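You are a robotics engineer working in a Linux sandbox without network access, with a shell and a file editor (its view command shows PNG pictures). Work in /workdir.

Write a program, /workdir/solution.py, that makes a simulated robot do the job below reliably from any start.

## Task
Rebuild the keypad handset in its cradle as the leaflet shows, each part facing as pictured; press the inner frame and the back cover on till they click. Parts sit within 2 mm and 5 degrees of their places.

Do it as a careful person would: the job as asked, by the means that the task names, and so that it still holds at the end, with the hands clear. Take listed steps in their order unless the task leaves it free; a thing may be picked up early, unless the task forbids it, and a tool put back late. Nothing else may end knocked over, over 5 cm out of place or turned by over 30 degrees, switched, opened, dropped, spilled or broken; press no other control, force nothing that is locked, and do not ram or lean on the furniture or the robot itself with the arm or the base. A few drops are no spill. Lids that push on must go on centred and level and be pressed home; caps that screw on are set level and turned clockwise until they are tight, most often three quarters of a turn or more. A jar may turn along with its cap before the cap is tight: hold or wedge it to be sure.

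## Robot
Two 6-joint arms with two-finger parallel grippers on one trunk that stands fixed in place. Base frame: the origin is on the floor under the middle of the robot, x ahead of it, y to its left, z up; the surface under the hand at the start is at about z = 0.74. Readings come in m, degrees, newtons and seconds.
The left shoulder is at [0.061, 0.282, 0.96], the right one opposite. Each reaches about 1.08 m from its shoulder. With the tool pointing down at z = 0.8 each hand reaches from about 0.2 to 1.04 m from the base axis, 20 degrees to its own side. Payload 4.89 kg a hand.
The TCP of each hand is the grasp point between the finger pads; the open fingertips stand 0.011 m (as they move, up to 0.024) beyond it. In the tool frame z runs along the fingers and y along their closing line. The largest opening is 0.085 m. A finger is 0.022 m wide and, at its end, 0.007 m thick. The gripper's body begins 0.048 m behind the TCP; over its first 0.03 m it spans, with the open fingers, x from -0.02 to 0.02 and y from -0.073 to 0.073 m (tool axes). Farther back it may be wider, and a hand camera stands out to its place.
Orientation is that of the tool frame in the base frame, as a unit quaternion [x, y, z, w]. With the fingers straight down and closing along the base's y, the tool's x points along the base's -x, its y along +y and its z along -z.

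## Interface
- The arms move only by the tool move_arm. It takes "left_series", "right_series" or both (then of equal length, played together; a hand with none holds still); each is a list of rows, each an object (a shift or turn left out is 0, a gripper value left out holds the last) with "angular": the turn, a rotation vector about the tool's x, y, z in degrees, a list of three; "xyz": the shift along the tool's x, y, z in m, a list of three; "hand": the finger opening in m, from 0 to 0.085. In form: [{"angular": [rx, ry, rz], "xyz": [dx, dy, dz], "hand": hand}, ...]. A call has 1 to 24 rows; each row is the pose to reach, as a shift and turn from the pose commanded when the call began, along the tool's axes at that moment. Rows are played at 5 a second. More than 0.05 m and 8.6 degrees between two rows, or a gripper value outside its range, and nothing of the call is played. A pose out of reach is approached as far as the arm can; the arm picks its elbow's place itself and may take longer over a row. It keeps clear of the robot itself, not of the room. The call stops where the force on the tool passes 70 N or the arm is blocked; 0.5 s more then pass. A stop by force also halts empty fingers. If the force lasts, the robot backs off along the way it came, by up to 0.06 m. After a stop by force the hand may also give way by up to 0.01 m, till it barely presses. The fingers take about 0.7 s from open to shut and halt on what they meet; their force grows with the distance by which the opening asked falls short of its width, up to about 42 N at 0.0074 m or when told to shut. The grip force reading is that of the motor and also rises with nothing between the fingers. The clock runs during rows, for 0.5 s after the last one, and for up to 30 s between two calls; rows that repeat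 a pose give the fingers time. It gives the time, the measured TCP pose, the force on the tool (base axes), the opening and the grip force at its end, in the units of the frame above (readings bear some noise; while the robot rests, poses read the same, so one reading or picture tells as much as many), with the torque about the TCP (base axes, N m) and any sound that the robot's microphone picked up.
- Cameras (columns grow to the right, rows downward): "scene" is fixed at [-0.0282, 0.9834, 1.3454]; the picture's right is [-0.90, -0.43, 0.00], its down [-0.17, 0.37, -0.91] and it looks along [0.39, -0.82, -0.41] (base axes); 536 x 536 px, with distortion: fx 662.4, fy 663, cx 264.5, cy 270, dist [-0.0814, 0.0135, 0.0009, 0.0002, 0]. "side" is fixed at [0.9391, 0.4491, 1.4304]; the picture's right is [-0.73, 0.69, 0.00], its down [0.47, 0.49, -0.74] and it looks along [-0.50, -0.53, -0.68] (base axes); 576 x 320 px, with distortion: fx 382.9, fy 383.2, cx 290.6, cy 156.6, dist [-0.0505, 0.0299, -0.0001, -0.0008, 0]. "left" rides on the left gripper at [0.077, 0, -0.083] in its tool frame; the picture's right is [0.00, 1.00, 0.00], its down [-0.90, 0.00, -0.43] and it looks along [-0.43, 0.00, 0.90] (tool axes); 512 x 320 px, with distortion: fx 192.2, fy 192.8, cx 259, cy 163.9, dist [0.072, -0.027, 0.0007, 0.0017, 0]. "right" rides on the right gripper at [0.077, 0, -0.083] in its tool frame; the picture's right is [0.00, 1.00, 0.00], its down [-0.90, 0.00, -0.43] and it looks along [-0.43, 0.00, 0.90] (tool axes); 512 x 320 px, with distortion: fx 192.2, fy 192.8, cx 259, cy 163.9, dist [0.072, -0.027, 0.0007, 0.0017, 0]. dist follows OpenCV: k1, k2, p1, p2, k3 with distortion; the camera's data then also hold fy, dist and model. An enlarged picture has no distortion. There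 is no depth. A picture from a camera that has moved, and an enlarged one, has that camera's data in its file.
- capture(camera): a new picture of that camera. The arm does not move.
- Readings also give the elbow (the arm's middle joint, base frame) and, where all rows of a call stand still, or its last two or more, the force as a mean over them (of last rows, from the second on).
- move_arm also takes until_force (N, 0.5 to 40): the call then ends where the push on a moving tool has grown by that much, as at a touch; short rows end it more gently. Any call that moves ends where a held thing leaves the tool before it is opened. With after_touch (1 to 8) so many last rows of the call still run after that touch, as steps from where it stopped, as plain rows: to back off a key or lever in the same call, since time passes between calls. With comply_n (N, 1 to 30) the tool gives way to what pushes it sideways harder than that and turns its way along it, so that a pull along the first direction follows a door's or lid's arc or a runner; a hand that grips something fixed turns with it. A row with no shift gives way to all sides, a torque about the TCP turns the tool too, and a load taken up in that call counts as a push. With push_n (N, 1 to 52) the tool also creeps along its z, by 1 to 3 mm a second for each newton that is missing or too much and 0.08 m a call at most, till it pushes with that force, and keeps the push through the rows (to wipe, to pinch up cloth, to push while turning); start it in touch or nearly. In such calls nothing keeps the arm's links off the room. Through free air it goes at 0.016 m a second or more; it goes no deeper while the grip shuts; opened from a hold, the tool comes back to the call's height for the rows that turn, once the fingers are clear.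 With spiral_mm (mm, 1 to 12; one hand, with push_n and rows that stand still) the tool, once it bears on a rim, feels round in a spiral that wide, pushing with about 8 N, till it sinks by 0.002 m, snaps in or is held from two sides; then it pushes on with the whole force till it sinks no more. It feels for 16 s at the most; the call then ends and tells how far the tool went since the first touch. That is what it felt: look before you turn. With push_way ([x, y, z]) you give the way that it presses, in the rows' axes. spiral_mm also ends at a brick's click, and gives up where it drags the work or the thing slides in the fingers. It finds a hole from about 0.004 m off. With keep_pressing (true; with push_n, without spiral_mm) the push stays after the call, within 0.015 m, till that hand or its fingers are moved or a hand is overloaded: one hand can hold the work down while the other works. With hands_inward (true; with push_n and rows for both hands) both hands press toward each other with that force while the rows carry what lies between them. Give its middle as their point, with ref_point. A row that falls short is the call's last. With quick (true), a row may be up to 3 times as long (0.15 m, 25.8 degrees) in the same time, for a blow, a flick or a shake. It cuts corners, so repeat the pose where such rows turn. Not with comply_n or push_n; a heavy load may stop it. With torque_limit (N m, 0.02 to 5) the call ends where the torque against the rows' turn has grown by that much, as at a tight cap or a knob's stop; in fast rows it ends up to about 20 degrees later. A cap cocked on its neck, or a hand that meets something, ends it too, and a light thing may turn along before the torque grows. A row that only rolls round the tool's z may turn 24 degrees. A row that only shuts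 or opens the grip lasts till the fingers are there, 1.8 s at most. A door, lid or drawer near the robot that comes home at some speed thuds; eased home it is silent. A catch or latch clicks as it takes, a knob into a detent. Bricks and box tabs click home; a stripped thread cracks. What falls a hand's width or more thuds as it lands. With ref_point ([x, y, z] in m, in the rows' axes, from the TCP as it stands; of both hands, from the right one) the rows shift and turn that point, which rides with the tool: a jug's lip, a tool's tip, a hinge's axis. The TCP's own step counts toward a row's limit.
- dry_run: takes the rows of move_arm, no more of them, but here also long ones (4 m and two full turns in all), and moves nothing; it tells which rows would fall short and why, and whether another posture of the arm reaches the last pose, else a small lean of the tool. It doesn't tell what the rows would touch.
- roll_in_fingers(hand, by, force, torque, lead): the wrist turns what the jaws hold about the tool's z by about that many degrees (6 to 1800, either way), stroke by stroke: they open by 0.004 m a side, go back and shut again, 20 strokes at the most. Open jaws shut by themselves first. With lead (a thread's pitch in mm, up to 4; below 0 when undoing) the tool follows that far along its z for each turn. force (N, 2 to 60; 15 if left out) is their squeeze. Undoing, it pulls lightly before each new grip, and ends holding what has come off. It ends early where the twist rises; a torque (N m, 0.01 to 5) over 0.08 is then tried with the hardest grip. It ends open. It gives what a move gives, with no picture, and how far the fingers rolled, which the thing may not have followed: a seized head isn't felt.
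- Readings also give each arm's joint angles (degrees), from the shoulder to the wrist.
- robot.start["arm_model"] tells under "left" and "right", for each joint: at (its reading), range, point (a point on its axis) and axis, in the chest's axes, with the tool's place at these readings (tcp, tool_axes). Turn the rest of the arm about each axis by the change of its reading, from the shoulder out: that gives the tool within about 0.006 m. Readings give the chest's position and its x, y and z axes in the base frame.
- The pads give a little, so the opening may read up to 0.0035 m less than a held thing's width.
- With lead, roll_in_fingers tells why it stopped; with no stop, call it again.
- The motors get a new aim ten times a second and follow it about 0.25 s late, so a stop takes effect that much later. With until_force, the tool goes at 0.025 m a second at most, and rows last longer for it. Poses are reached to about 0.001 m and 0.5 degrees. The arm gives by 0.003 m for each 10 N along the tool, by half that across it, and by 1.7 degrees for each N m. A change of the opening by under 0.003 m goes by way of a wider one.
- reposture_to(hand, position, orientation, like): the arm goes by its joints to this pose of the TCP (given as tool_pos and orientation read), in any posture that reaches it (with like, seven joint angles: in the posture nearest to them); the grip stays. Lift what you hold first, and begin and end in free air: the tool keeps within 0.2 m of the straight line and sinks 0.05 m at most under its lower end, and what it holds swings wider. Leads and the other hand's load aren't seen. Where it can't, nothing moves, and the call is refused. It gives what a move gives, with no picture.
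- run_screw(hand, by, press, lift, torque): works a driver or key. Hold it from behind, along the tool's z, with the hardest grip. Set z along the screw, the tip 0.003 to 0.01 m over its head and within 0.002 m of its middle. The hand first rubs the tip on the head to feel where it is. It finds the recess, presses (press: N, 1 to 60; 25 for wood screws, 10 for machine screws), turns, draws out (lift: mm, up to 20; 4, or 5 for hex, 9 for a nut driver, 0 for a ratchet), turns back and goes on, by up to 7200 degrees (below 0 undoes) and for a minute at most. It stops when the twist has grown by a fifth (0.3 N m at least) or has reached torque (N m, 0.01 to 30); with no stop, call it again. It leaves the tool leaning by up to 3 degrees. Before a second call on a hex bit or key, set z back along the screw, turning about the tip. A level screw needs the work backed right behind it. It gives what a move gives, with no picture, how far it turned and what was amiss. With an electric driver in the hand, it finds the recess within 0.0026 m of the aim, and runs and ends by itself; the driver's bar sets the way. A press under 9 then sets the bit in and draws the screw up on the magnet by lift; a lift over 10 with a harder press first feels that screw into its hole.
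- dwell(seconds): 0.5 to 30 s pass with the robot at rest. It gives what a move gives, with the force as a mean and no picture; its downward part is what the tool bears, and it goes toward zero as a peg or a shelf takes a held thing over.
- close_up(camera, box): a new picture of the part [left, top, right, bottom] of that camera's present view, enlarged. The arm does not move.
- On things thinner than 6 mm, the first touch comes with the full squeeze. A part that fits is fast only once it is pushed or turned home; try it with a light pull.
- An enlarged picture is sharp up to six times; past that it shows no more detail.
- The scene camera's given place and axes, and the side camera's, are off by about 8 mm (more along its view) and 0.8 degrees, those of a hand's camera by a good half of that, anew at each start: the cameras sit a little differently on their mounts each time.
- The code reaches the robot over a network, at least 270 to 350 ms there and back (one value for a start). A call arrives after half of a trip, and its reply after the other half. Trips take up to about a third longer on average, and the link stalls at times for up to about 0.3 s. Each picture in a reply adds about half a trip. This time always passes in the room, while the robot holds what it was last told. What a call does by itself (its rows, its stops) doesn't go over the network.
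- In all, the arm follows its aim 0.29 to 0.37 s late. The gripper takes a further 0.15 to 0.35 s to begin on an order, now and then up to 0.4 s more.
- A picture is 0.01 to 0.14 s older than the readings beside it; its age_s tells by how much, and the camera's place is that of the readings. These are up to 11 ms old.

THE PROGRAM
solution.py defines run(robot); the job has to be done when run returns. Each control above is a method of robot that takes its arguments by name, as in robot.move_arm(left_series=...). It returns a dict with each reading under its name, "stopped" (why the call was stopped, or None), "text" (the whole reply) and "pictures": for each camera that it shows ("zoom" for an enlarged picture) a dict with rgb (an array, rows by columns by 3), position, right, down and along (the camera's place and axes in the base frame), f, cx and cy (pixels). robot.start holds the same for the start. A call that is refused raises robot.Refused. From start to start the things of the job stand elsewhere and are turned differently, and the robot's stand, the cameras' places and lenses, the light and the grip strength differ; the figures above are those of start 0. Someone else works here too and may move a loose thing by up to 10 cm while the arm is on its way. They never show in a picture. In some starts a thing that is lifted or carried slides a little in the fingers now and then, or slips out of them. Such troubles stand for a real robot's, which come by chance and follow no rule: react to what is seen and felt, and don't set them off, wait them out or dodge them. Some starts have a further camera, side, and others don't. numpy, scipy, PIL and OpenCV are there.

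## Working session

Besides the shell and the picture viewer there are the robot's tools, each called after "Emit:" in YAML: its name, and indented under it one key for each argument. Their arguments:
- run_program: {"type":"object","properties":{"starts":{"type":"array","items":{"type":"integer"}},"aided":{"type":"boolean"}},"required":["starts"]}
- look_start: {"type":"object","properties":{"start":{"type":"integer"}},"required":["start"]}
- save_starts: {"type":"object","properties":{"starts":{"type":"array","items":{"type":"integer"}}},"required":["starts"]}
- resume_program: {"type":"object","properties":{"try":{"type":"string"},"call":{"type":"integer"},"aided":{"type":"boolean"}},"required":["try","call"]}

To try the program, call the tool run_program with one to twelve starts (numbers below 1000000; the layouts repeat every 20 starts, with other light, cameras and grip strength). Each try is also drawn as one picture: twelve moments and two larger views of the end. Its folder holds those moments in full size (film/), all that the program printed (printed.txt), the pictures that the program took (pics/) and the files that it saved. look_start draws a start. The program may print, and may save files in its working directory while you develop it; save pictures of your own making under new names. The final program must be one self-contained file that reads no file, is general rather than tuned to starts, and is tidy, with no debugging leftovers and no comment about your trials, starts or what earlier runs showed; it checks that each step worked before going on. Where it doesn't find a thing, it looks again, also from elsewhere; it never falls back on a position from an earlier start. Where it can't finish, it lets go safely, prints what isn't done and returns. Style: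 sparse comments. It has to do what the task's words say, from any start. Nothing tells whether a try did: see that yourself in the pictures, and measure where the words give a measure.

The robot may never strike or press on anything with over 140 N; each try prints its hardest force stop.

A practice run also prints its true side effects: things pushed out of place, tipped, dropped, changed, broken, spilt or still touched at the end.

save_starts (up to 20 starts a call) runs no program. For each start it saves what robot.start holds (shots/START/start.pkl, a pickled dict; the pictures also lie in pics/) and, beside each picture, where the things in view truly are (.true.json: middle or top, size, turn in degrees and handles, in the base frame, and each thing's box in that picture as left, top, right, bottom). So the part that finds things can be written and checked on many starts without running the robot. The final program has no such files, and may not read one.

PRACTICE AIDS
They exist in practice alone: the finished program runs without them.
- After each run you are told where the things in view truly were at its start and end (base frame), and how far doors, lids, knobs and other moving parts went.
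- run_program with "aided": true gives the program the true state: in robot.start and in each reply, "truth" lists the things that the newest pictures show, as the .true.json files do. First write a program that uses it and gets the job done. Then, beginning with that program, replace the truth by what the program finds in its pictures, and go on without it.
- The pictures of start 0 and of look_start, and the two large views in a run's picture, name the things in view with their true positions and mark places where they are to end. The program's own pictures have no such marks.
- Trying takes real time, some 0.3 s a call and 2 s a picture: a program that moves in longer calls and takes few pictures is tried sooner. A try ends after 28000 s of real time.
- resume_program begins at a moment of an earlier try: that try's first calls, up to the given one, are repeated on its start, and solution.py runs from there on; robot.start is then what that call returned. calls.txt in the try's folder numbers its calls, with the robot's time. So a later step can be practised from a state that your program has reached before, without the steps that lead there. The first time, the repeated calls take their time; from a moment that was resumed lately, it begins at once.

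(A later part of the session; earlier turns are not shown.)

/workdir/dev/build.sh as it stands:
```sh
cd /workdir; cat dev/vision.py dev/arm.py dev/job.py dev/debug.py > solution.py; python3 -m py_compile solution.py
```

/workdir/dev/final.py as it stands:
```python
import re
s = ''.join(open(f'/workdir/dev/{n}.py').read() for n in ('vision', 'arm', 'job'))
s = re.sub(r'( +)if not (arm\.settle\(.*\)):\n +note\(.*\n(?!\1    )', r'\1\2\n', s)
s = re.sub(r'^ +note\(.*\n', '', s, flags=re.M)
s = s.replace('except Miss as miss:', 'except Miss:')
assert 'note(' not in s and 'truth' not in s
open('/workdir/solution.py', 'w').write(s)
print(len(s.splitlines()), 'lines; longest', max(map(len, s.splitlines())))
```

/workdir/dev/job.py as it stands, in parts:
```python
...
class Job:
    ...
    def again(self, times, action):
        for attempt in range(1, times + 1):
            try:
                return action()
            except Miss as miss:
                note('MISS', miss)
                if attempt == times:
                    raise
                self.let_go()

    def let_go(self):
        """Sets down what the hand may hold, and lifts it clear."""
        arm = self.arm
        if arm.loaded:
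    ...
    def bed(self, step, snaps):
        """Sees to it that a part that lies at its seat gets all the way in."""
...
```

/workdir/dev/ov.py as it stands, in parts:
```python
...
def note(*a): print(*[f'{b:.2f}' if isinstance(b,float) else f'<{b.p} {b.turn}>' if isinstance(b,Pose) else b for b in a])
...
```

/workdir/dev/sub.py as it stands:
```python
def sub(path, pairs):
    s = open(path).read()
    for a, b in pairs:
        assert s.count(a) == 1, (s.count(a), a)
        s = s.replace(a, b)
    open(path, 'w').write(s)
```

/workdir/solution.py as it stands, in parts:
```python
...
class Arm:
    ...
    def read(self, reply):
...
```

Emit:
run_program:
  starts: [111,112,113,114,115,116,117,118,119,120,122,123]

```text
start 111: the program ran to its end; ended at 782 s after 457 calls; force stops 0; side effects: none; picture: runs/038_start111/film.png
truly, at the start (base frame, m): white keypad middle [0.363, 0.095, 0.756], turned -90.0 degrees; silver display middle [0.463, 0.095, 0.756], turned -90.0 degrees; small black earpiece middle [0.488, 0.165, 0.756], turned -90.0 degrees; green main board middle [0.413, 0.245, 0.756], turned -90.0 degrees; square phone camera middle [0.413, 0.165, 0.758], turned -90.0 degrees; round vibration motor middle [0.338, 0.165, 0.757], turned -90.0 degrees; gold loudspeaker middle [0.493, -0.17, 0.757], turned -90.0 degrees; orange sim card middle [0.428, -0.17, 0.755], turned -90.0 degrees; yellow battery middle [0.343, -0.17, 0.758], turned -90.0 degrees; grey inner frame middle [0.413, -0.095, 0.759], turned -90.0 degrees; blue back cover middle [0.507, -0.272, 0.755], turned 146.0 degrees; keypad phone leaflet middle [0.703, 0.046, 0.873], turned -93.0 degrees; yellow spares carton middle [0.917, -0.472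, 0.815], turned -86.0 degrees; white spares carton middle [0.92, -0.465, 0.785], turned -93.0 degrees; blue front shell middle [0.413, 0.0, 0.767], turned -90.0 degrees; aluminium cradle middle [0.413, 0.0, 0.757], turned -90.0 degrees
truly, at the end (base frame, m): white keypad middle [0.387, 0.001, 0.765], turned -90.0 degrees; silver display middle [0.433, 0.0, 0.765], turned -90.0 degrees; small black earpiece middle [0.462, 0.0, 0.765], turned -90.0 degrees; green main board middle [0.413, 0.0, 0.768], turned -90.0 degrees; square phone camera middle [0.461, 0.0, 0.772], turned -91.0 degrees; round vibration motor middle [0.446, 0.0, 0.77], turned -90.0 degrees; gold loudspeaker middle [0.37, 0.0, 0.772], turned -90.0 degrees; orange sim card middle [0.409, 0.0, 0.77], turned -90.0 degrees; yellow battery middle [0.409, 0.0, 0.774], turned -90.0 degrees; grey inner frame middle [0.414, 0.001, 0.772], turned -90.0 degrees; blue back cover middle [0.414, 0.001, 0.771], turned -90.0 degrees; keypad phone leaflet middle [0.703, 0.046, 0.873], turned -93.0 degrees

start 112: the program ran to its end; ended at 808 s after 478 calls; force stops 0; side effects: none; picture: runs/038_start112/film.png
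truly, at the start (base frame, m): white keypad middle [0.363, 0.145, 0.756], turned -90.0 degrees; silver display middle [0.463, 0.145, 0.756], turned -90.0 degrees; small black earpiece middle [0.488, 0.215, 0.756], turned -90.0 degrees; green main board middle [0.413, 0.295, 0.756], turned -90.0 degrees; square phone camera middle [0.413, 0.215, 0.758], turned -90.0 degrees; round vibration motor middle [0.338, 0.215, 0.757], turned -90.0 degrees; gold loudspeaker middle [0.493, -0.12, 0.757], turned -90.0 degrees; orange sim card middle [0.428, -0.12, 0.755], turned -90.0 degrees; yellow battery middle [0.343, -0.12, 0.758], turned -90.0 degrees; grey inner frame middle [0.413, -0.045, 0.759], turned -90.0 degrees; blue back cover middle [0.401, -0.283, 0.753], turned 53.0 degrees; keypad phone leaflet middle [0.7, 0.051, 0.873], turned -87.0 degrees; blue front shell middle [0.413, 0.05, 0.767], turned -90.0 degrees; aluminium cradle middle [0.413, 0.05, 0.757], turned -90.0 degrees; green work board middle [0.413, 0.05, 0.747], turned -90.0 degrees
truly, at the end (base frame, m): white keypad middle [0.387, 0.05, 0.765], turned -91.0 degrees; silver display middle [0.432, 0.049, 0.765], turned -91.0 degrees; small black earpiece middle [0.461, 0.048, 0.765], turned -92.0 degrees; green main board middle [0.413, 0.049, 0.768], turned -92.0 degrees; square phone camera middle [0.46, 0.048, 0.772], turned -92.0 degrees; gold loudspeaker middle [0.37, 0.05, 0.772], turned -91.0 degrees; yellow battery middle [0.408, 0.05, 0.774], turned -91.0 degrees; grey inner frame middle [0.413, 0.049, 0.772], turned -91.0 degrees; blue back cover middle [0.413, 0.049, 0.771], turned -92.0 degrees

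start 113: the program ran to its end; ended at 751 s after 442 calls; force stops 0; side effects: none; picture: runs/038_start113/film.png
truly, at the start (base frame, m): white keypad middle [0.363, 0.145, 0.756], turned -90.0 degrees; silver display middle [0.463, 0.145, 0.756], turned -90.0 degrees; small black earpiece middle [0.488, 0.215, 0.756], turned -90.0 degrees; green main board middle [0.413, 0.295, 0.756], turned -90.0 degrees; square phone camera middle [0.413, 0.215, 0.758], turned -90.0 degrees; round vibration motor middle [0.338, 0.215, 0.757], turned -90.0 degrees; gold loudspeaker middle [0.493, -0.12, 0.757], turned -90.0 degrees; orange sim card middle [0.428, -0.12, 0.755], turned -90.0 degrees; yellow battery middle [0.343, -0.12, 0.758], turned -90.0 degrees; grey inner frame middle [0.413, -0.045, 0.759], turned -90.0 degrees; blue back cover middle [0.393, -0.265, 0.755], turned -161.0 degrees; keypad phone leaflet middle [0.707, 0.07, 0.873], turned -82.0 degrees; yellow spares carton middle [0.917, -0.422, 0.815], turned -86.0 degrees; white spares carton middle [0.92, -0.415, 0.785], turned -93.0 degrees; blue front shell middle [0.413, 0.05, 0.767], turned -90.0 degrees; aluminium cradle middle [0.413, 0.05, 0.757], turned -90.0 degrees
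truly, at the end (base frame, m): white keypad middle [0.388, 0.051, 0.765], turned -90.0 degrees; silver display middle [0.433, 0.051, 0.765], turned -90.0 degrees; small black earpiece middle [0.462, 0.051, 0.765], turned -90.0 degrees; green main board middle [0.414, 0.051, 0.768], turned -90.0 degrees; square phone camera middle [0.461, 0.051, 0.772], turned -90.0 degrees; gold loudspeaker middle [0.37, 0.051, 0.772], turned -90.0 degrees; orange sim card middle [0.409, 0.051, 0.77], turned -90.0 degrees; yellow battery middle [0.409, 0.051, 0.774], turned -90.0 degrees; grey inner frame middle [0.414, 0.051, 0.772], turned -90.0 degrees; blue back cover middle [0.414, 0.051, 0.771], turned -90.0 degrees

start 114: the program ran to its end; ended at 764 s after 447 calls; force stops 0; side effects: none; picture: runs/038_start114/film.png
truly, at the start (base frame, m): white keypad middle [0.363, 0.145, 0.756], turned -90.0 degrees; silver display middle [0.463, 0.145, 0.756], turned -90.0 degrees; small black earpiece middle [0.488, 0.215, 0.756], turned -90.0 degrees; green main board middle [0.413, 0.295, 0.756], turned -90.0 degrees; square phone camera middle [0.413, 0.215, 0.758], turned -90.0 degrees; round vibration motor middle [0.338, 0.215, 0.757], turned -90.0 degrees; gold loudspeaker middle [0.493, -0.12, 0.757], turned -90.0 degrees; orange sim card middle [0.428, -0.12, 0.755], turned -90.0 degrees; yellow battery middle [0.343, -0.12, 0.758], turned -90.0 degrees; grey inner frame middle [0.413, -0.045, 0.759], turned -90.0 degrees; blue back cover middle [0.433, -0.228, 0.755], turned 87.0 degrees; keypad phone leaflet middle [0.697, 0.037, 0.873], turned -83.0 degrees; yellow spares carton middle [0.917, -0.422, 0.815], turned -86.0 degrees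; white spares carton middle [0.92, -0.415, 0.785], turned -93.0 degrees; teal spares carton middle [0.918, -0.42, 0.755], turned -88.0 degrees
truly, at the end (base frame, m): white keypad middle [0.387, 0.05, 0.765], turned -90.0 degrees; silver display middle [0.433, 0.05, 0.765], turned -90.0 degrees; small black earpiece middle [0.462, 0.05, 0.765], turned -90.0 degrees; green main board middle [0.414, 0.05, 0.768], turned -90.0 degrees; square phone camera middle [0.461, 0.051, 0.772], turned -89.0 degrees; round vibration motor middle [0.447, 0.051, 0.77], turned -91.0 degrees; gold loudspeaker middle [0.37, 0.05, 0.772], turned -90.0 degrees; orange sim card middle [0.409, 0.05, 0.77], turned -90.0 degrees; yellow battery middle [0.409, 0.05, 0.774], turned -90.0 degrees; grey inner frame middle [0.414, 0.05, 0.772], turned -90.0 degrees; blue back cover middle [0.414, 0.05, 0.771], turned -90.0 degrees

start 115: the program ran to its end; ended at 748 s after 439 calls; force stops 0; side effects: none; picture: runs/038_start115/film.png
truly, at the start (base frame, m): white keypad middle [0.363, 0.145, 0.756], turned -90.0 degrees; silver display middle [0.463, 0.145, 0.756], turned -90.0 degrees; small black earpiece middle [0.488, 0.215, 0.756], turned -90.0 degrees; green main board middle [0.413, 0.295, 0.756], turned -90.0 degrees; square phone camera middle [0.413, 0.215, 0.758], turned -90.0 degrees; round vibration motor middle [0.338, 0.215, 0.757], turned -90.0 degrees; gold loudspeaker middle [0.493, -0.12, 0.757], turned -90.0 degrees; orange sim card middle [0.428, -0.12, 0.755], turned -90.0 degrees; yellow battery middle [0.343, -0.12, 0.758], turned -90.0 degrees; grey inner frame middle [0.413, -0.045, 0.759], turned -90.0 degrees;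 blue back cover middle [0.375, -0.228, 0.755], turned 91.0 degrees; keypad phone leaflet middle [0.711, 0.059, 0.873], turned -86.0 degrees; blue front shell middle [0.413, 0.05, 0.767], turned -90.0 degrees; aluminium cradle middle [0.413, 0.05, 0.757], turned -90.0 degrees; green work board middle [0.413, 0.05, 0.747], turned -90.0 degrees
truly, at the end (base frame, m): white keypad middle [0.387, 0.05, 0.765], turned -90.0 degrees; silver display middle [0.432, 0.05, 0.765], turned -90.0 degrees; green main board middle [0.413, 0.05, 0.768], turned -90.0 degrees; square phone camera middle [0.46, 0.05, 0.772], turned -90.0 degrees; yellow battery middle [0.408, 0.05, 0.774], turned -90.0 degrees; grey inner frame middle [0.413, 0.05, 0.772], turned -90.0 degrees; blue back cover middle [0.413, 0.05, 0.771], turned -90.0 degrees

start 116: the program ran to its end; ended at 758 s after 433 calls; force stops 0; side effects: none; picture: runs/038_start116/film.png
truly, at the start (base frame, m): white keypad middle [0.363, 0.145, 0.756], turned -90.0 degrees; silver display middle [0.463, 0.145, 0.756], turned -90.0 degrees; small black earpiece middle [0.488, 0.215, 0.756], turned -90.0 degrees; green main board middle [0.413, 0.295, 0.756], turned -90.0 degrees; square phone camera middle [0.413, 0.215, 0.758], turned -90.0 degrees; round vibration motor middle [0.338, 0.215, 0.757], turned -90.0 degrees; gold loudspeaker middle [0.493, -0.12, 0.757], turned -90.0 degrees; orange sim card middle [0.428, -0.12, 0.755], turned -90.0 degrees; yellow battery middle [0.343, -0.12, 0.758], turned -90.0 degrees; grey inner frame middle [0.413, -0.045, 0.759], turned -90.0 degrees; blue back cover middle [0.453, -0.221, 0.755], turned -83.0 degrees; keypad phone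 leaflet middle [0.677, 0.012, 0.873], turned -92.0 degrees; blue front shell middle [0.413, 0.05, 0.767], turned -90.0 degrees; aluminium cradle middle [0.413, 0.05, 0.757], turned -90.0 degrees; green work board middle [0.413, 0.05, 0.747], turned -90.0 degrees
truly, at the end (base frame, m): white keypad middle [0.388, 0.05, 0.765], turned -90.0 degrees; silver display middle [0.433, 0.051, 0.765], turned -90.0 degrees; green main board middle [0.414, 0.05, 0.768], turned -90.0 degrees; square phone camera middle [0.461, 0.05, 0.772], turned -88.0 degrees; gold loudspeaker middle [0.37, 0.051, 0.772], turned -90.0 degrees; orange sim card middle [0.409, 0.051, 0.77], turned -89.0 degrees; yellow battery middle [0.409, 0.05, 0.774], turned -90.0 degrees; grey inner frame middle [0.414, 0.05, 0.772], turned -90.0 degrees; blue back cover middle [0.414, 0.05, 0.771], turned -90.0 degrees; keypad phone leaflet middle [0.677, 0.012, 0.873], turned -92.0 degrees

start 117: the program ran to its end; ended at 762 s after 442 calls; force stops 0; side effects: none; picture: runs/038_start117/film.png
truly, at the start (base frame, m): white keypad middle [0.413, 0.145, 0.756], turned -90.0 degrees; silver display middle [0.513, 0.145, 0.756], turned -90.0 degrees; small black earpiece middle [0.538, 0.215, 0.756], turned -90.0 degrees; green main board middle [0.463, 0.295, 0.756], turned -90.0 degrees; square phone camera middle [0.463, 0.215, 0.758], turned -90.0 degrees; round vibration motor middle [0.388, 0.215, 0.757], turned -90.0 degrees; gold loudspeaker middle [0.543, -0.12, 0.757], turned -90.0 degrees; orange sim card middle [0.478, -0.12, 0.755], turned -90.0 degrees; yellow battery middle [0.393, -0.12, 0.758], turned -90.0 degrees; grey inner frame middle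 [0.463, -0.045, 0.759], turned -90.0 degrees; blue back cover middle [0.42, -0.242, 0.755], turned -53.0 degrees; keypad phone leaflet middle [0.739, -0.026, 0.873], turned -94.0 degrees; blue front shell middle [0.463, 0.05, 0.767], turned -90.0 degrees; aluminium cradle middle [0.463, 0.05, 0.757], turned -90.0 degrees; green work board middle [0.463, 0.05, 0.747], turned -90.0 degrees
truly, at the end (base frame, m): white keypad middle [0.438, 0.05, 0.765], turned -90.0 degrees; silver display middle [0.483, 0.051, 0.765], turned -90.0 degrees; small black earpiece middle [0.512, 0.051, 0.765], turned -90.0 degrees; green main board middle [0.464, 0.05, 0.768], turned -90.0 degrees; square phone camera middle [0.511, 0.05, 0.772], turned -90.0 degrees; round vibration motor middle [0.497, 0.05, 0.77], turned -90.0 degrees; gold loudspeaker middle [0.421, 0.05, 0.772], turned -91.0 degrees; orange sim card middle [0.459, 0.05, 0.77], turned -90.0 degrees; yellow battery middle [0.459, 0.051, 0.774], turned -90.0 degrees; grey inner frame middle [0.464, 0.051, 0.772], turned -90.0 degrees; blue back cover middle [0.464, 0.051, 0.771], turned -90.0 degrees; keypad phone leaflet middle [0.739, -0.026, 0.873], turned -94.0 degrees

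start 118: the program ran to its end; ended at 733 s after 447 calls; force stops 0; side effects: none; picture: runs/038_start118/film.png
truly, at the start (base frame, m): white keypad middle [0.413, 0.145, 0.756], turned -90.0 degrees; silver display middle [0.513, 0.145, 0.756], turned -90.0 degrees; small black earpiece middle [0.538, 0.215, 0.756], turned -90.0 degrees; green main board middle [0.463, 0.295, 0.756], turned -90.0 degrees; square phone camera middle [0.463, 0.215, 0.758], turned -90.0 degrees; round vibration motor middle [0.388, 0.215, 0.757], turned -90.0 degrees; gold loudspeaker middle [0.543, -0.12, 0.757], turned -90.0 degrees; orange sim card middle [0.478, -0.12, 0.755], turned -90.0 degrees; yellow battery middle [0.393, -0.12, 0.758], turned -90.0 degrees; grey inner frame middle [0.463, -0.045, 0.759], turned -90.0 degrees; blue back cover middle [0.394, -0.23, 0.755], turned -5.0 degrees; keypad phone leaflet middle [0.769, 0.013, 0.873], turned -80.0 degrees; blue front shell middle [0.463, 0.05, 0.767], turned -90.0 degrees; aluminium cradle middle [0.463, 0.05, 0.757], turned -90.0 degrees; green work board middle [0.463, 0.05, 0.747], turned -90.0 degrees
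truly, at the end (base frame, m): white keypad middle [0.437, 0.051, 0.765], turned -90.0 degrees; silver display middle [0.483, 0.05, 0.765], turned -90.0 degrees; small black earpiece middle [0.512, 0.05, 0.765], turned -90.0 degrees; green main board middle [0.464, 0.05, 0.768], turned -90.0 degrees; square phone camera middle [0.511, 0.05, 0.772], turned -90.0 degrees; round vibration motor middle [0.496, 0.05, 0.77], turned -90.0 degrees; gold loudspeaker middle [0.421, 0.05, 0.772], turned -90.0 degrees; orange sim card middle [0.459, 0.05, 0.77], turned -90.0 degrees; yellow battery middle [0.459, 0.05, 0.774], turned -90.0 degrees; grey inner frame middle [0.464, 0.05, 0.772], turned -90.0 degrees; blue back cover middle [0.464, 0.05, 0.771], turned -90.0 degrees

start 119: the program ran to its end; ended at 787 s after 456 calls; force stops 0; side effects: none; picture: runs/038_start119/film.png
truly, at the start (base frame, m): white keypad middle [0.363, 0.145, 0.756], turned -90.0 degrees; silver display middle [0.463, 0.145, 0.756], turned -90.0 degrees; small black earpiece middle [0.488, 0.215, 0.756], turned -90.0 degrees; green main board middle [0.413, 0.295, 0.756], turned -90.0 degrees; square phone camera middle [0.413, 0.215, 0.758], turned -90.0 degrees; round vibration motor middle [0.338, 0.215, 0.757], turned -90.0 degrees; gold loudspeaker middle [0.493, -0.12, 0.757], turned -90.0 degrees; orange sim card middle [0.428, -0.12, 0.755], turned -90.0 degrees; yellow battery middle [0.343, -0.12, 0.758], turned -90.0 degrees; grey inner frame middle [0.413, -0.045, 0.759], turned -90.0 degrees; blue back cover middle [0.446, -0.206, 0.755], turned 37.0 degrees; keypad phone leaflet middle [0.713, 0.036, 0.873], turned -95.0 degrees; blue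 front shell middle [0.413, 0.05, 0.767], turned -90.0 degrees; aluminium cradle middle [0.413, 0.05, 0.757], turned -90.0 degrees; green work board middle [0.413, 0.05, 0.747], turned -90.0 degrees
truly, at the end (base frame, m): white keypad middle [0.387, 0.05, 0.765], turned -90.0 degrees; silver display middle [0.433, 0.051, 0.765], turned -90.0 degrees; small black earpiece middle [0.462, 0.051, 0.765], turned -91.0 degrees; green main board middle [0.413, 0.05, 0.768], turned -90.0 degrees; square phone camera middle [0.461, 0.051, 0.772], turned -89.0 degrees; round vibration motor middle [0.447, 0.05, 0.77], turned -89.0 degrees; gold loudspeaker middle [0.37, 0.05, 0.772], turned -90.0 degrees; orange sim card middle [0.409, 0.05, 0.77], turned -91.0 degrees; yellow battery middle [0.409, 0.05, 0.774], turned -90.0 degrees; grey inner frame middle [0.413, 0.05, 0.772], turned -90.0 degrees; blue back cover middle [0.413, 0.05, 0.771], turned -90.0 degrees

start 120: the program ran to its end; ended at 815 s after 479 calls; force stops 0; side effects: none; picture: runs/038_start120/film.png
truly, at the start (base frame, m): white keypad middle [0.463, 0.145, 0.756], turned -90.0 degrees; silver display middle [0.563, 0.145, 0.756], turned -90.0 degrees; small black earpiece middle [0.588, 0.215, 0.756], turned -90.0 degrees; green main board middle [0.513, 0.295, 0.756], turned -90.0 degrees; square phone camera middle [0.513, 0.215, 0.758], turned -90.0 degrees; round vibration motor middle [0.438, 0.215, 0.757], turned -90.0 degrees; gold loudspeaker middle [0.593, -0.12, 0.757], turned -90.0 degrees; orange sim card middle [0.528, -0.12, 0.755], turned -90.0 degrees; yellow battery middle [0.443, -0.12, 0.758], turned -90.0 degrees; grey inner frame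 middle [0.513, -0.045, 0.759], turned -90.0 degrees; blue back cover middle [0.537, -0.29, 0.753], turned -26.0 degrees; blue front shell middle [0.513, 0.05, 0.767], turned -90.0 degrees; aluminium cradle middle [0.513, 0.05, 0.757], turned -90.0 degrees; green work board middle [0.513, 0.05, 0.747], turned -90.0 degrees; keypad phone leaflet middle [0.803, -0.01, 0.873], turned -85.0 degrees
truly, at the end (base frame, m): white keypad middle [0.487, 0.051, 0.765], turned -90.0 degrees; silver display middle [0.533, 0.051, 0.765], turned -90.0 degrees; small black earpiece middle [0.562, 0.051, 0.765], turned -90.0 degrees; green main board middle [0.513, 0.05, 0.768], turned -90.0 degrees; square phone camera middle [0.561, 0.051, 0.772], turned -90.0 degrees; round vibration motor middle [0.546, 0.05, 0.77], turned -89.0 degrees; gold loudspeaker middle [0.47, 0.05, 0.772], turned -90.0 degrees; orange sim card middle [0.509, 0.05, 0.77], turned -88.0 degrees; yellow battery middle [0.509, 0.05, 0.774], turned -90.0 degrees; grey inner frame middle [0.513, 0.05, 0.772], turned -90.0 degrees; blue back cover middle [0.513, 0.05, 0.771], turned -90.0 degrees

start 122: the program ran to its end; ended at 769 s after 445 calls; force stops 0; side effects: none; picture: runs/038_start122/film.png
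truly, at the start (base frame, m): white keypad middle [0.363, 0.045, 0.756], turned -90.0 degrees; silver display middle [0.463, 0.045, 0.756], turned -90.0 degrees; small black earpiece middle [0.488, 0.115, 0.756], turned -90.0 degrees; green main board middle [0.413, 0.195, 0.756], turned -90.0 degrees; square phone camera middle [0.413, 0.115, 0.758], turned -90.0 degrees; round vibration motor middle [0.338, 0.115, 0.757], turned -90.0 degrees; gold loudspeaker middle [0.493, -0.22, 0.757], turned -90.0 degrees; orange sim card middle [0.428, -0.22, 0.755], turned -90.0 degrees; yellow battery middle [0.343, -0.22, 0.758], turned -90.0 degrees; grey inner frame middle [0.413, -0.145, 0.759], turned -90.0 degrees; blue back cover middle [0.345, -0.334, 0.755], turned -4.0 degrees; blue front shell middle [0.413, -0.05, 0.767], turned -90.0 degrees; keypad phone leaflet middle [0.717, -0.092, 0.873], turned -89.0 degrees; aluminium cradle middle [0.413, -0.05, 0.757], turned -90.0 degrees; green work board middle [0.413, -0.05, 0.747], turned -90.0 degrees; yellow spares carton middle [0.917, -0.522, 0.815], turned -86.0 degrees
truly, at the end (base frame, m): white keypad middle [0.388, -0.049, 0.765], turned -90.0 degrees; silver display middle [0.433, -0.049, 0.765], turned -90.0 degrees; small black earpiece middle [0.462, -0.049, 0.765], turned -89.0 degrees; green main board middle [0.414, -0.049, 0.768], turned -90.0 degrees; square phone camera middle [0.461, -0.05, 0.772], turned -90.0 degrees; gold loudspeaker middle [0.37, -0.049, 0.772], turned -91.0 degrees; orange sim card middle [0.409, -0.05, 0.77], turned -89.0 degrees; yellow battery middle [0.409, -0.049, 0.774], turned -90.0 degrees; grey inner frame middle [0.414, -0.05, 0.772], turned -90.0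 degrees; blue back cover middle [0.414, -0.05, 0.771], turned -90.0 degrees

start 123: the program ran to its end; ended at 881 s after 470 calls; force stops 0; side effects: none; picture: runs/038_start123/film.png
truly, at the start (base frame, m): white keypad middle [0.363, 0.145, 0.756], turned -90.0 degrees; silver display middle [0.463, 0.145, 0.756], turned -90.0 degrees; small black earpiece middle [0.488, 0.215, 0.756], turned -90.0 degrees; green main board middle [0.413, 0.295, 0.756], turned -90.0 degrees; square phone camera middle [0.413, 0.215, 0.758], turned -90.0 degrees; round vibration motor middle [0.338, 0.215, 0.757], turned -90.0 degrees; gold loudspeaker middle [0.493, -0.12, 0.757], turned -90.0 degrees; orange sim card middle [0.428, -0.12, 0.755], turned -90.0 degrees; yellow battery middle [0.343, -0.12, 0.758], turned -90.0 degrees; grey inner frame middle [0.413, -0.045, 0.759], turned -90.0 degrees; blue back cover middle [0.431, -0.182, 0.755], turned 84.0 degrees; keypad phone leaflet middle [0.713, 0.087, 0.873], turned -79.0 degrees; blue front shell middle [0.413, 0.05, 0.767], turned -90.0 degrees; aluminium cradle middle [0.413, 0.05, 0.757], turned -90.0 degrees; green work board middle [0.413, 0.05, 0.747], turned -90.0 degrees
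truly, at the end (base frame, m): white keypad middle [0.387, 0.05, 0.765], turned -90.0 degrees; silver display middle [0.432, 0.05, 0.765], turned -90.0 degrees; small black earpiece middle [0.461, 0.05, 0.765], turned -90.0 degrees; green main board middle [0.413, 0.05, 0.768], turned -90.0 degrees; square phone camera middle [0.46, 0.05, 0.772], turned -88.0 degrees; round vibration motor middle [0.446, 0.05, 0.77], turned -89.0 degrees; gold loudspeaker middle [0.37, 0.05, 0.772], turned -90.0 degrees; orange sim card middle [0.408, 0.049, 0.77], turned -91.0 degrees; yellow battery middle [0.408, 0.05, 0.774], turned -90.0 degrees; grey inner frame middle [0.413, 0.05, 0.772], turned -90.0 degrees; blue back cover middle [0.413, 0.05, 0.771], turned -90.0 degrees
```

```bash
cd /workdir; cp solution.py dev/final_v8.py; cat runs/038*/printed.txt | head; head -12 runs/038_start112/calls.txt | cut -c1-220; ls runs/038_start112 runs/038_start112/pics | head -30; ls runs/038_start112/pics | wc -l; grep -c -i "snap\|click" runs/038*/calls.txt; grep -i -c "left the tool" runs/038*/calls.txt
```

```text
1 2.8 s move_arm
2 5.8 s move_arm
3 6.1 s close_up
4 9.9 s move_arm
5 10.2 s close_up
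6 12.7 s move_arm
7 13.0 s close_up
8 14.9 s move_arm
9 15.2 s close_up
10 19.1 s move_arm
11 19.4 s close_up
12 21.3 s move_arm
runs/038_start112:
calls.txt
film
film.png
pics
printed.txt
solution.py

runs/038_start112/pics:
000_left.json
000_left.png
000_right.json
000_right.png
000_scene.json
000_scene.png
000_side.json
000_side.png
004_zoom.json
004_zoom.png
006_zoom.json
006_zoom.png
009_zoom.json
009_zoom.png
011_zoom.json
011_zoom.png
014_zoom.json
014_zoom.png
016_zoom.json
016_zoom.png
020_zoom.json
256
runs/038_start111/calls.txt:0
runs/038_start112/calls.txt:0
runs/038_start113/calls.txt:0
runs/038_start114/calls.txt:0
runs/038_start115/calls.txt:0
runs/038_start116/calls.txt:0
runs/038_start117/calls.txt:0
runs/038_start118/calls.txt:0
runs/038_start119/calls.txt:0
runs/038_start120/calls.txt:0
runs/038_start122/calls.txt:0
runs/038_start123/calls.txt:0
runs/038_start111/calls.txt:0
runs/038_start112/calls.txt:0
runs/038_start113/calls.txt:0
runs/038_start114/calls.txt:0
runs/038_start115/calls.txt:0
runs/038_start116/calls.txt:0
runs/038_start117/calls.txt:0
runs/038_start118/calls.txt:0
runs/038_start119/calls.txt:0
runs/038_start120/calls.txt:0
runs/038_start122/calls.txt:0
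runs/038_start123/calls.txt:0
```

View /workdir/runs/038_start112/film.png

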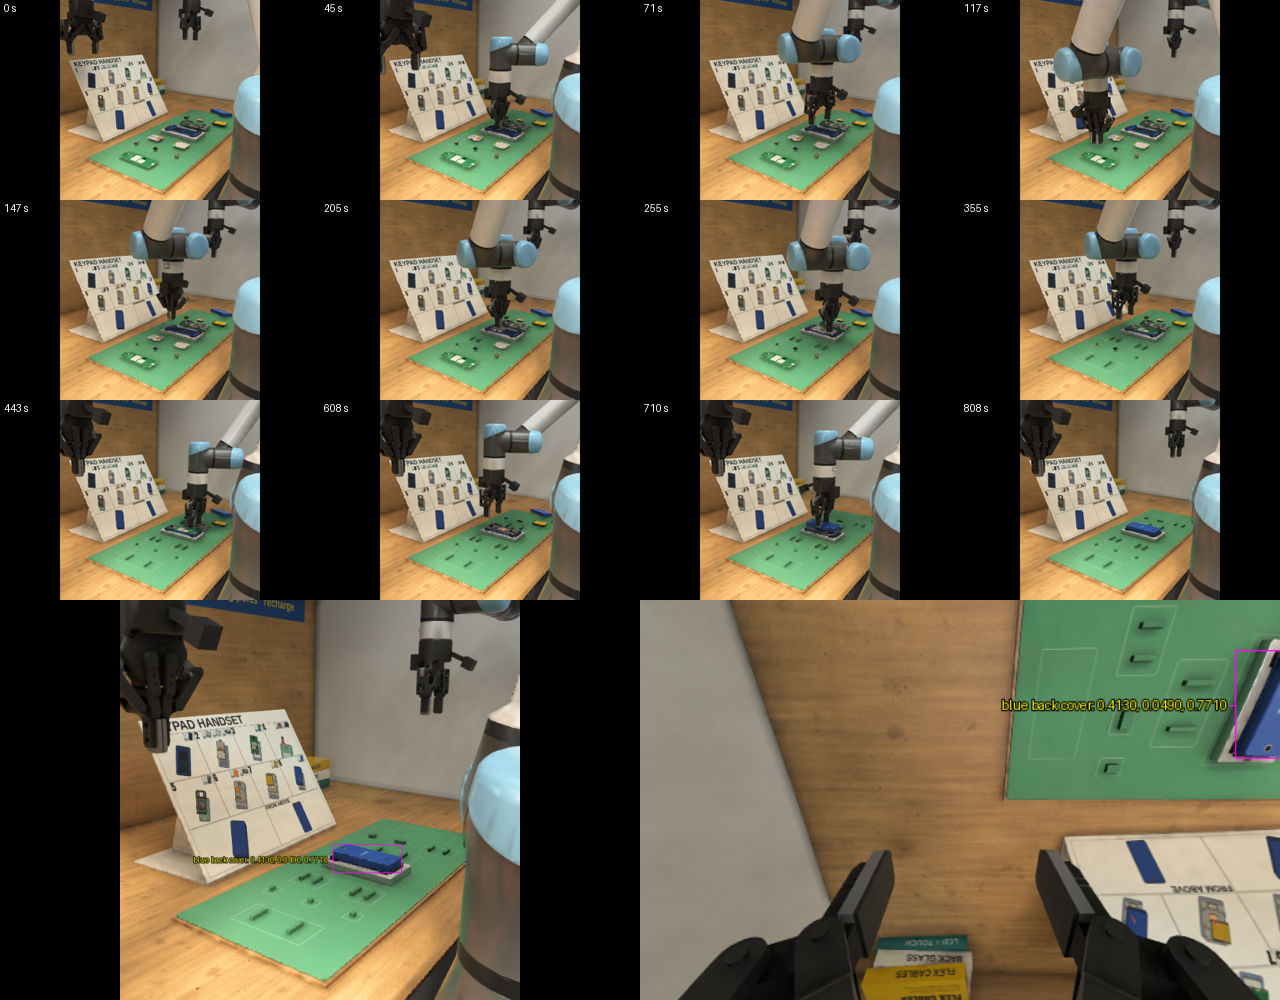

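```bash
cd /workdir; python3 - <<'E'
import glob,cv2,numpy as np
fs=sorted(glob.glob('runs/038_start112/pics/*zoom.png'))
print(len(fs),[f.split('/')[-1][:3] for f in fs[-40:]])
sel=[fs[13]]+fs[-26:-24]+fs[-17:-15]+fs[-10:-9]+fs[-6:]
ims=[]
for f in sel:
    im=cv2.resize(cv2.imread(f)[::-1,::-1].copy(),(400,250)); cv2.putText(im,f.split('/')[-1][:3],(3,12),0,0.45,(0,255,255)); ims.append(im)
cv2.imwrite('/tmp/m.png',np.vstack([np.hstack(ims[i:i+4]) for i in range(0,12,4)]))
E
```

```text
124 ['352', '362', '364', '374', '376', '378', '380', '382', '385', '390', '397', '399', '409', '411', '413', '415', '417', '424', '427', '433', '438', '440', '448', '450', '453', '455', '458', '462', '466', '471', '475', '478', '480', '489', '497', '499', '508', '510', '525', '527']
```

View /tmp/m.png

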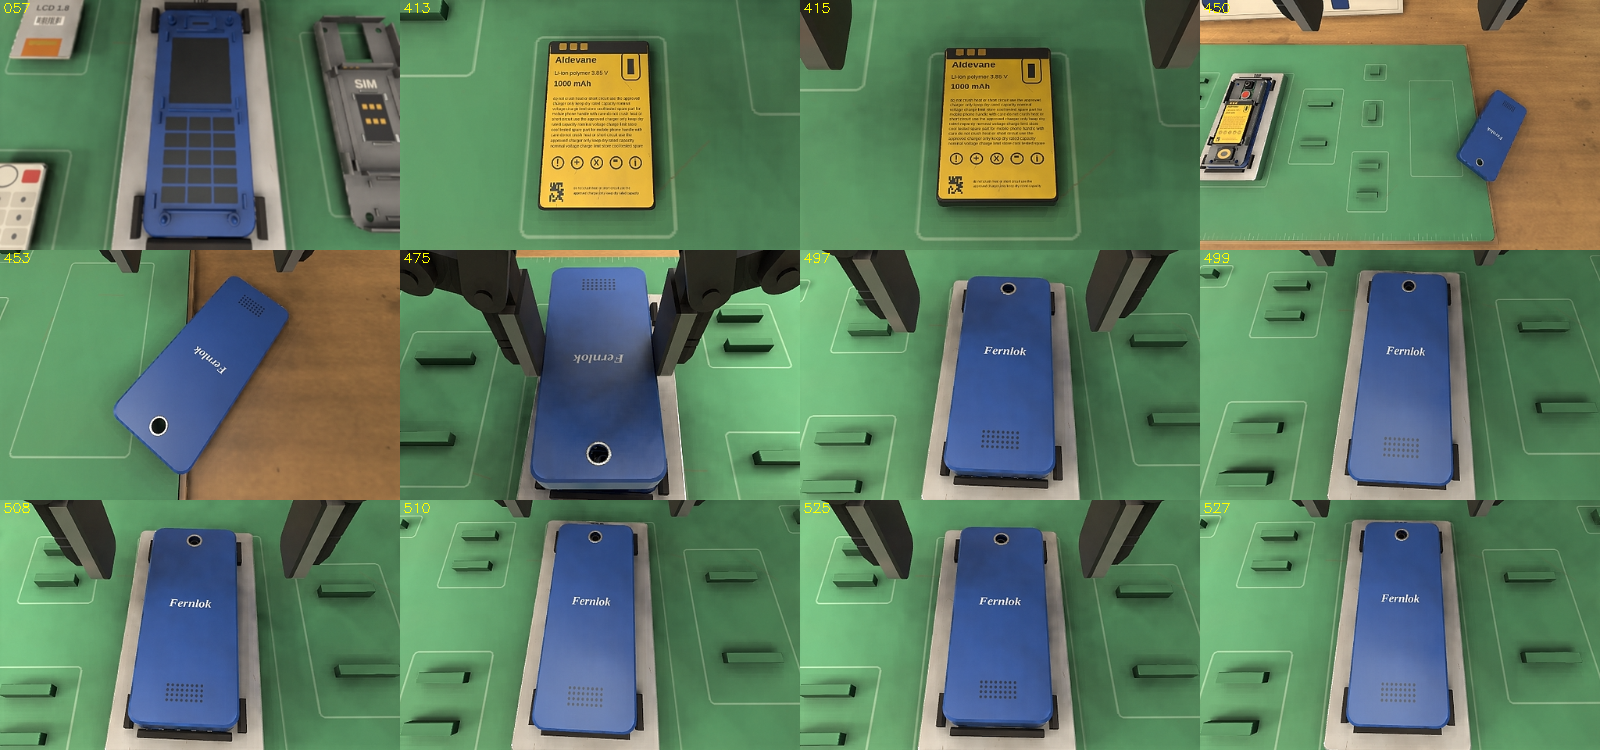

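```bash
cd /workdir; python3 - <<'E'
exec(open('/workdir/dev/sub.py').read())
sub('/workdir/dev/job.py', [
('''                note('MISS', miss)
                self.let_go()
            if self.again(3, lambda: self.bed(step, snaps[self.arm])):
                return
''','''                note('MISS', miss)
                print(f'{step.part.name}: {miss}')
                self.let_go()
            if self.again(3, lambda: self.bed(step, snaps[self.arm])):
                clicked = step.snaps and self.arm.snaps > snaps[self.arm]
                print(f'{step.part.name}: fitted' + ' with a click' * clicked)
                return
'''),
])
s=open('/workdir/dev/final.py').read()
s=s.replace("s = s.replace('except Miss as miss:', 'except Miss:')", "s = re.sub(r'except Miss as miss:(?!\\n.*miss)', 'except Miss:', s)")
open('/workdir/dev/final.py','w').write(s)
E
python3 dev/final.py; grep -n -A1 "except Miss" solution.py; sh dev/build.sh
```

```text
1140 lines; longest 120
788:            except Miss:
789-                if attempt == times:
--
855:            except Miss:
856-                continue
--
1067:            except Miss:
1068-                self.arm.release()
--
1106:            except Miss as miss:
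1107-                print(f'{step.part.name}: {miss}')
```

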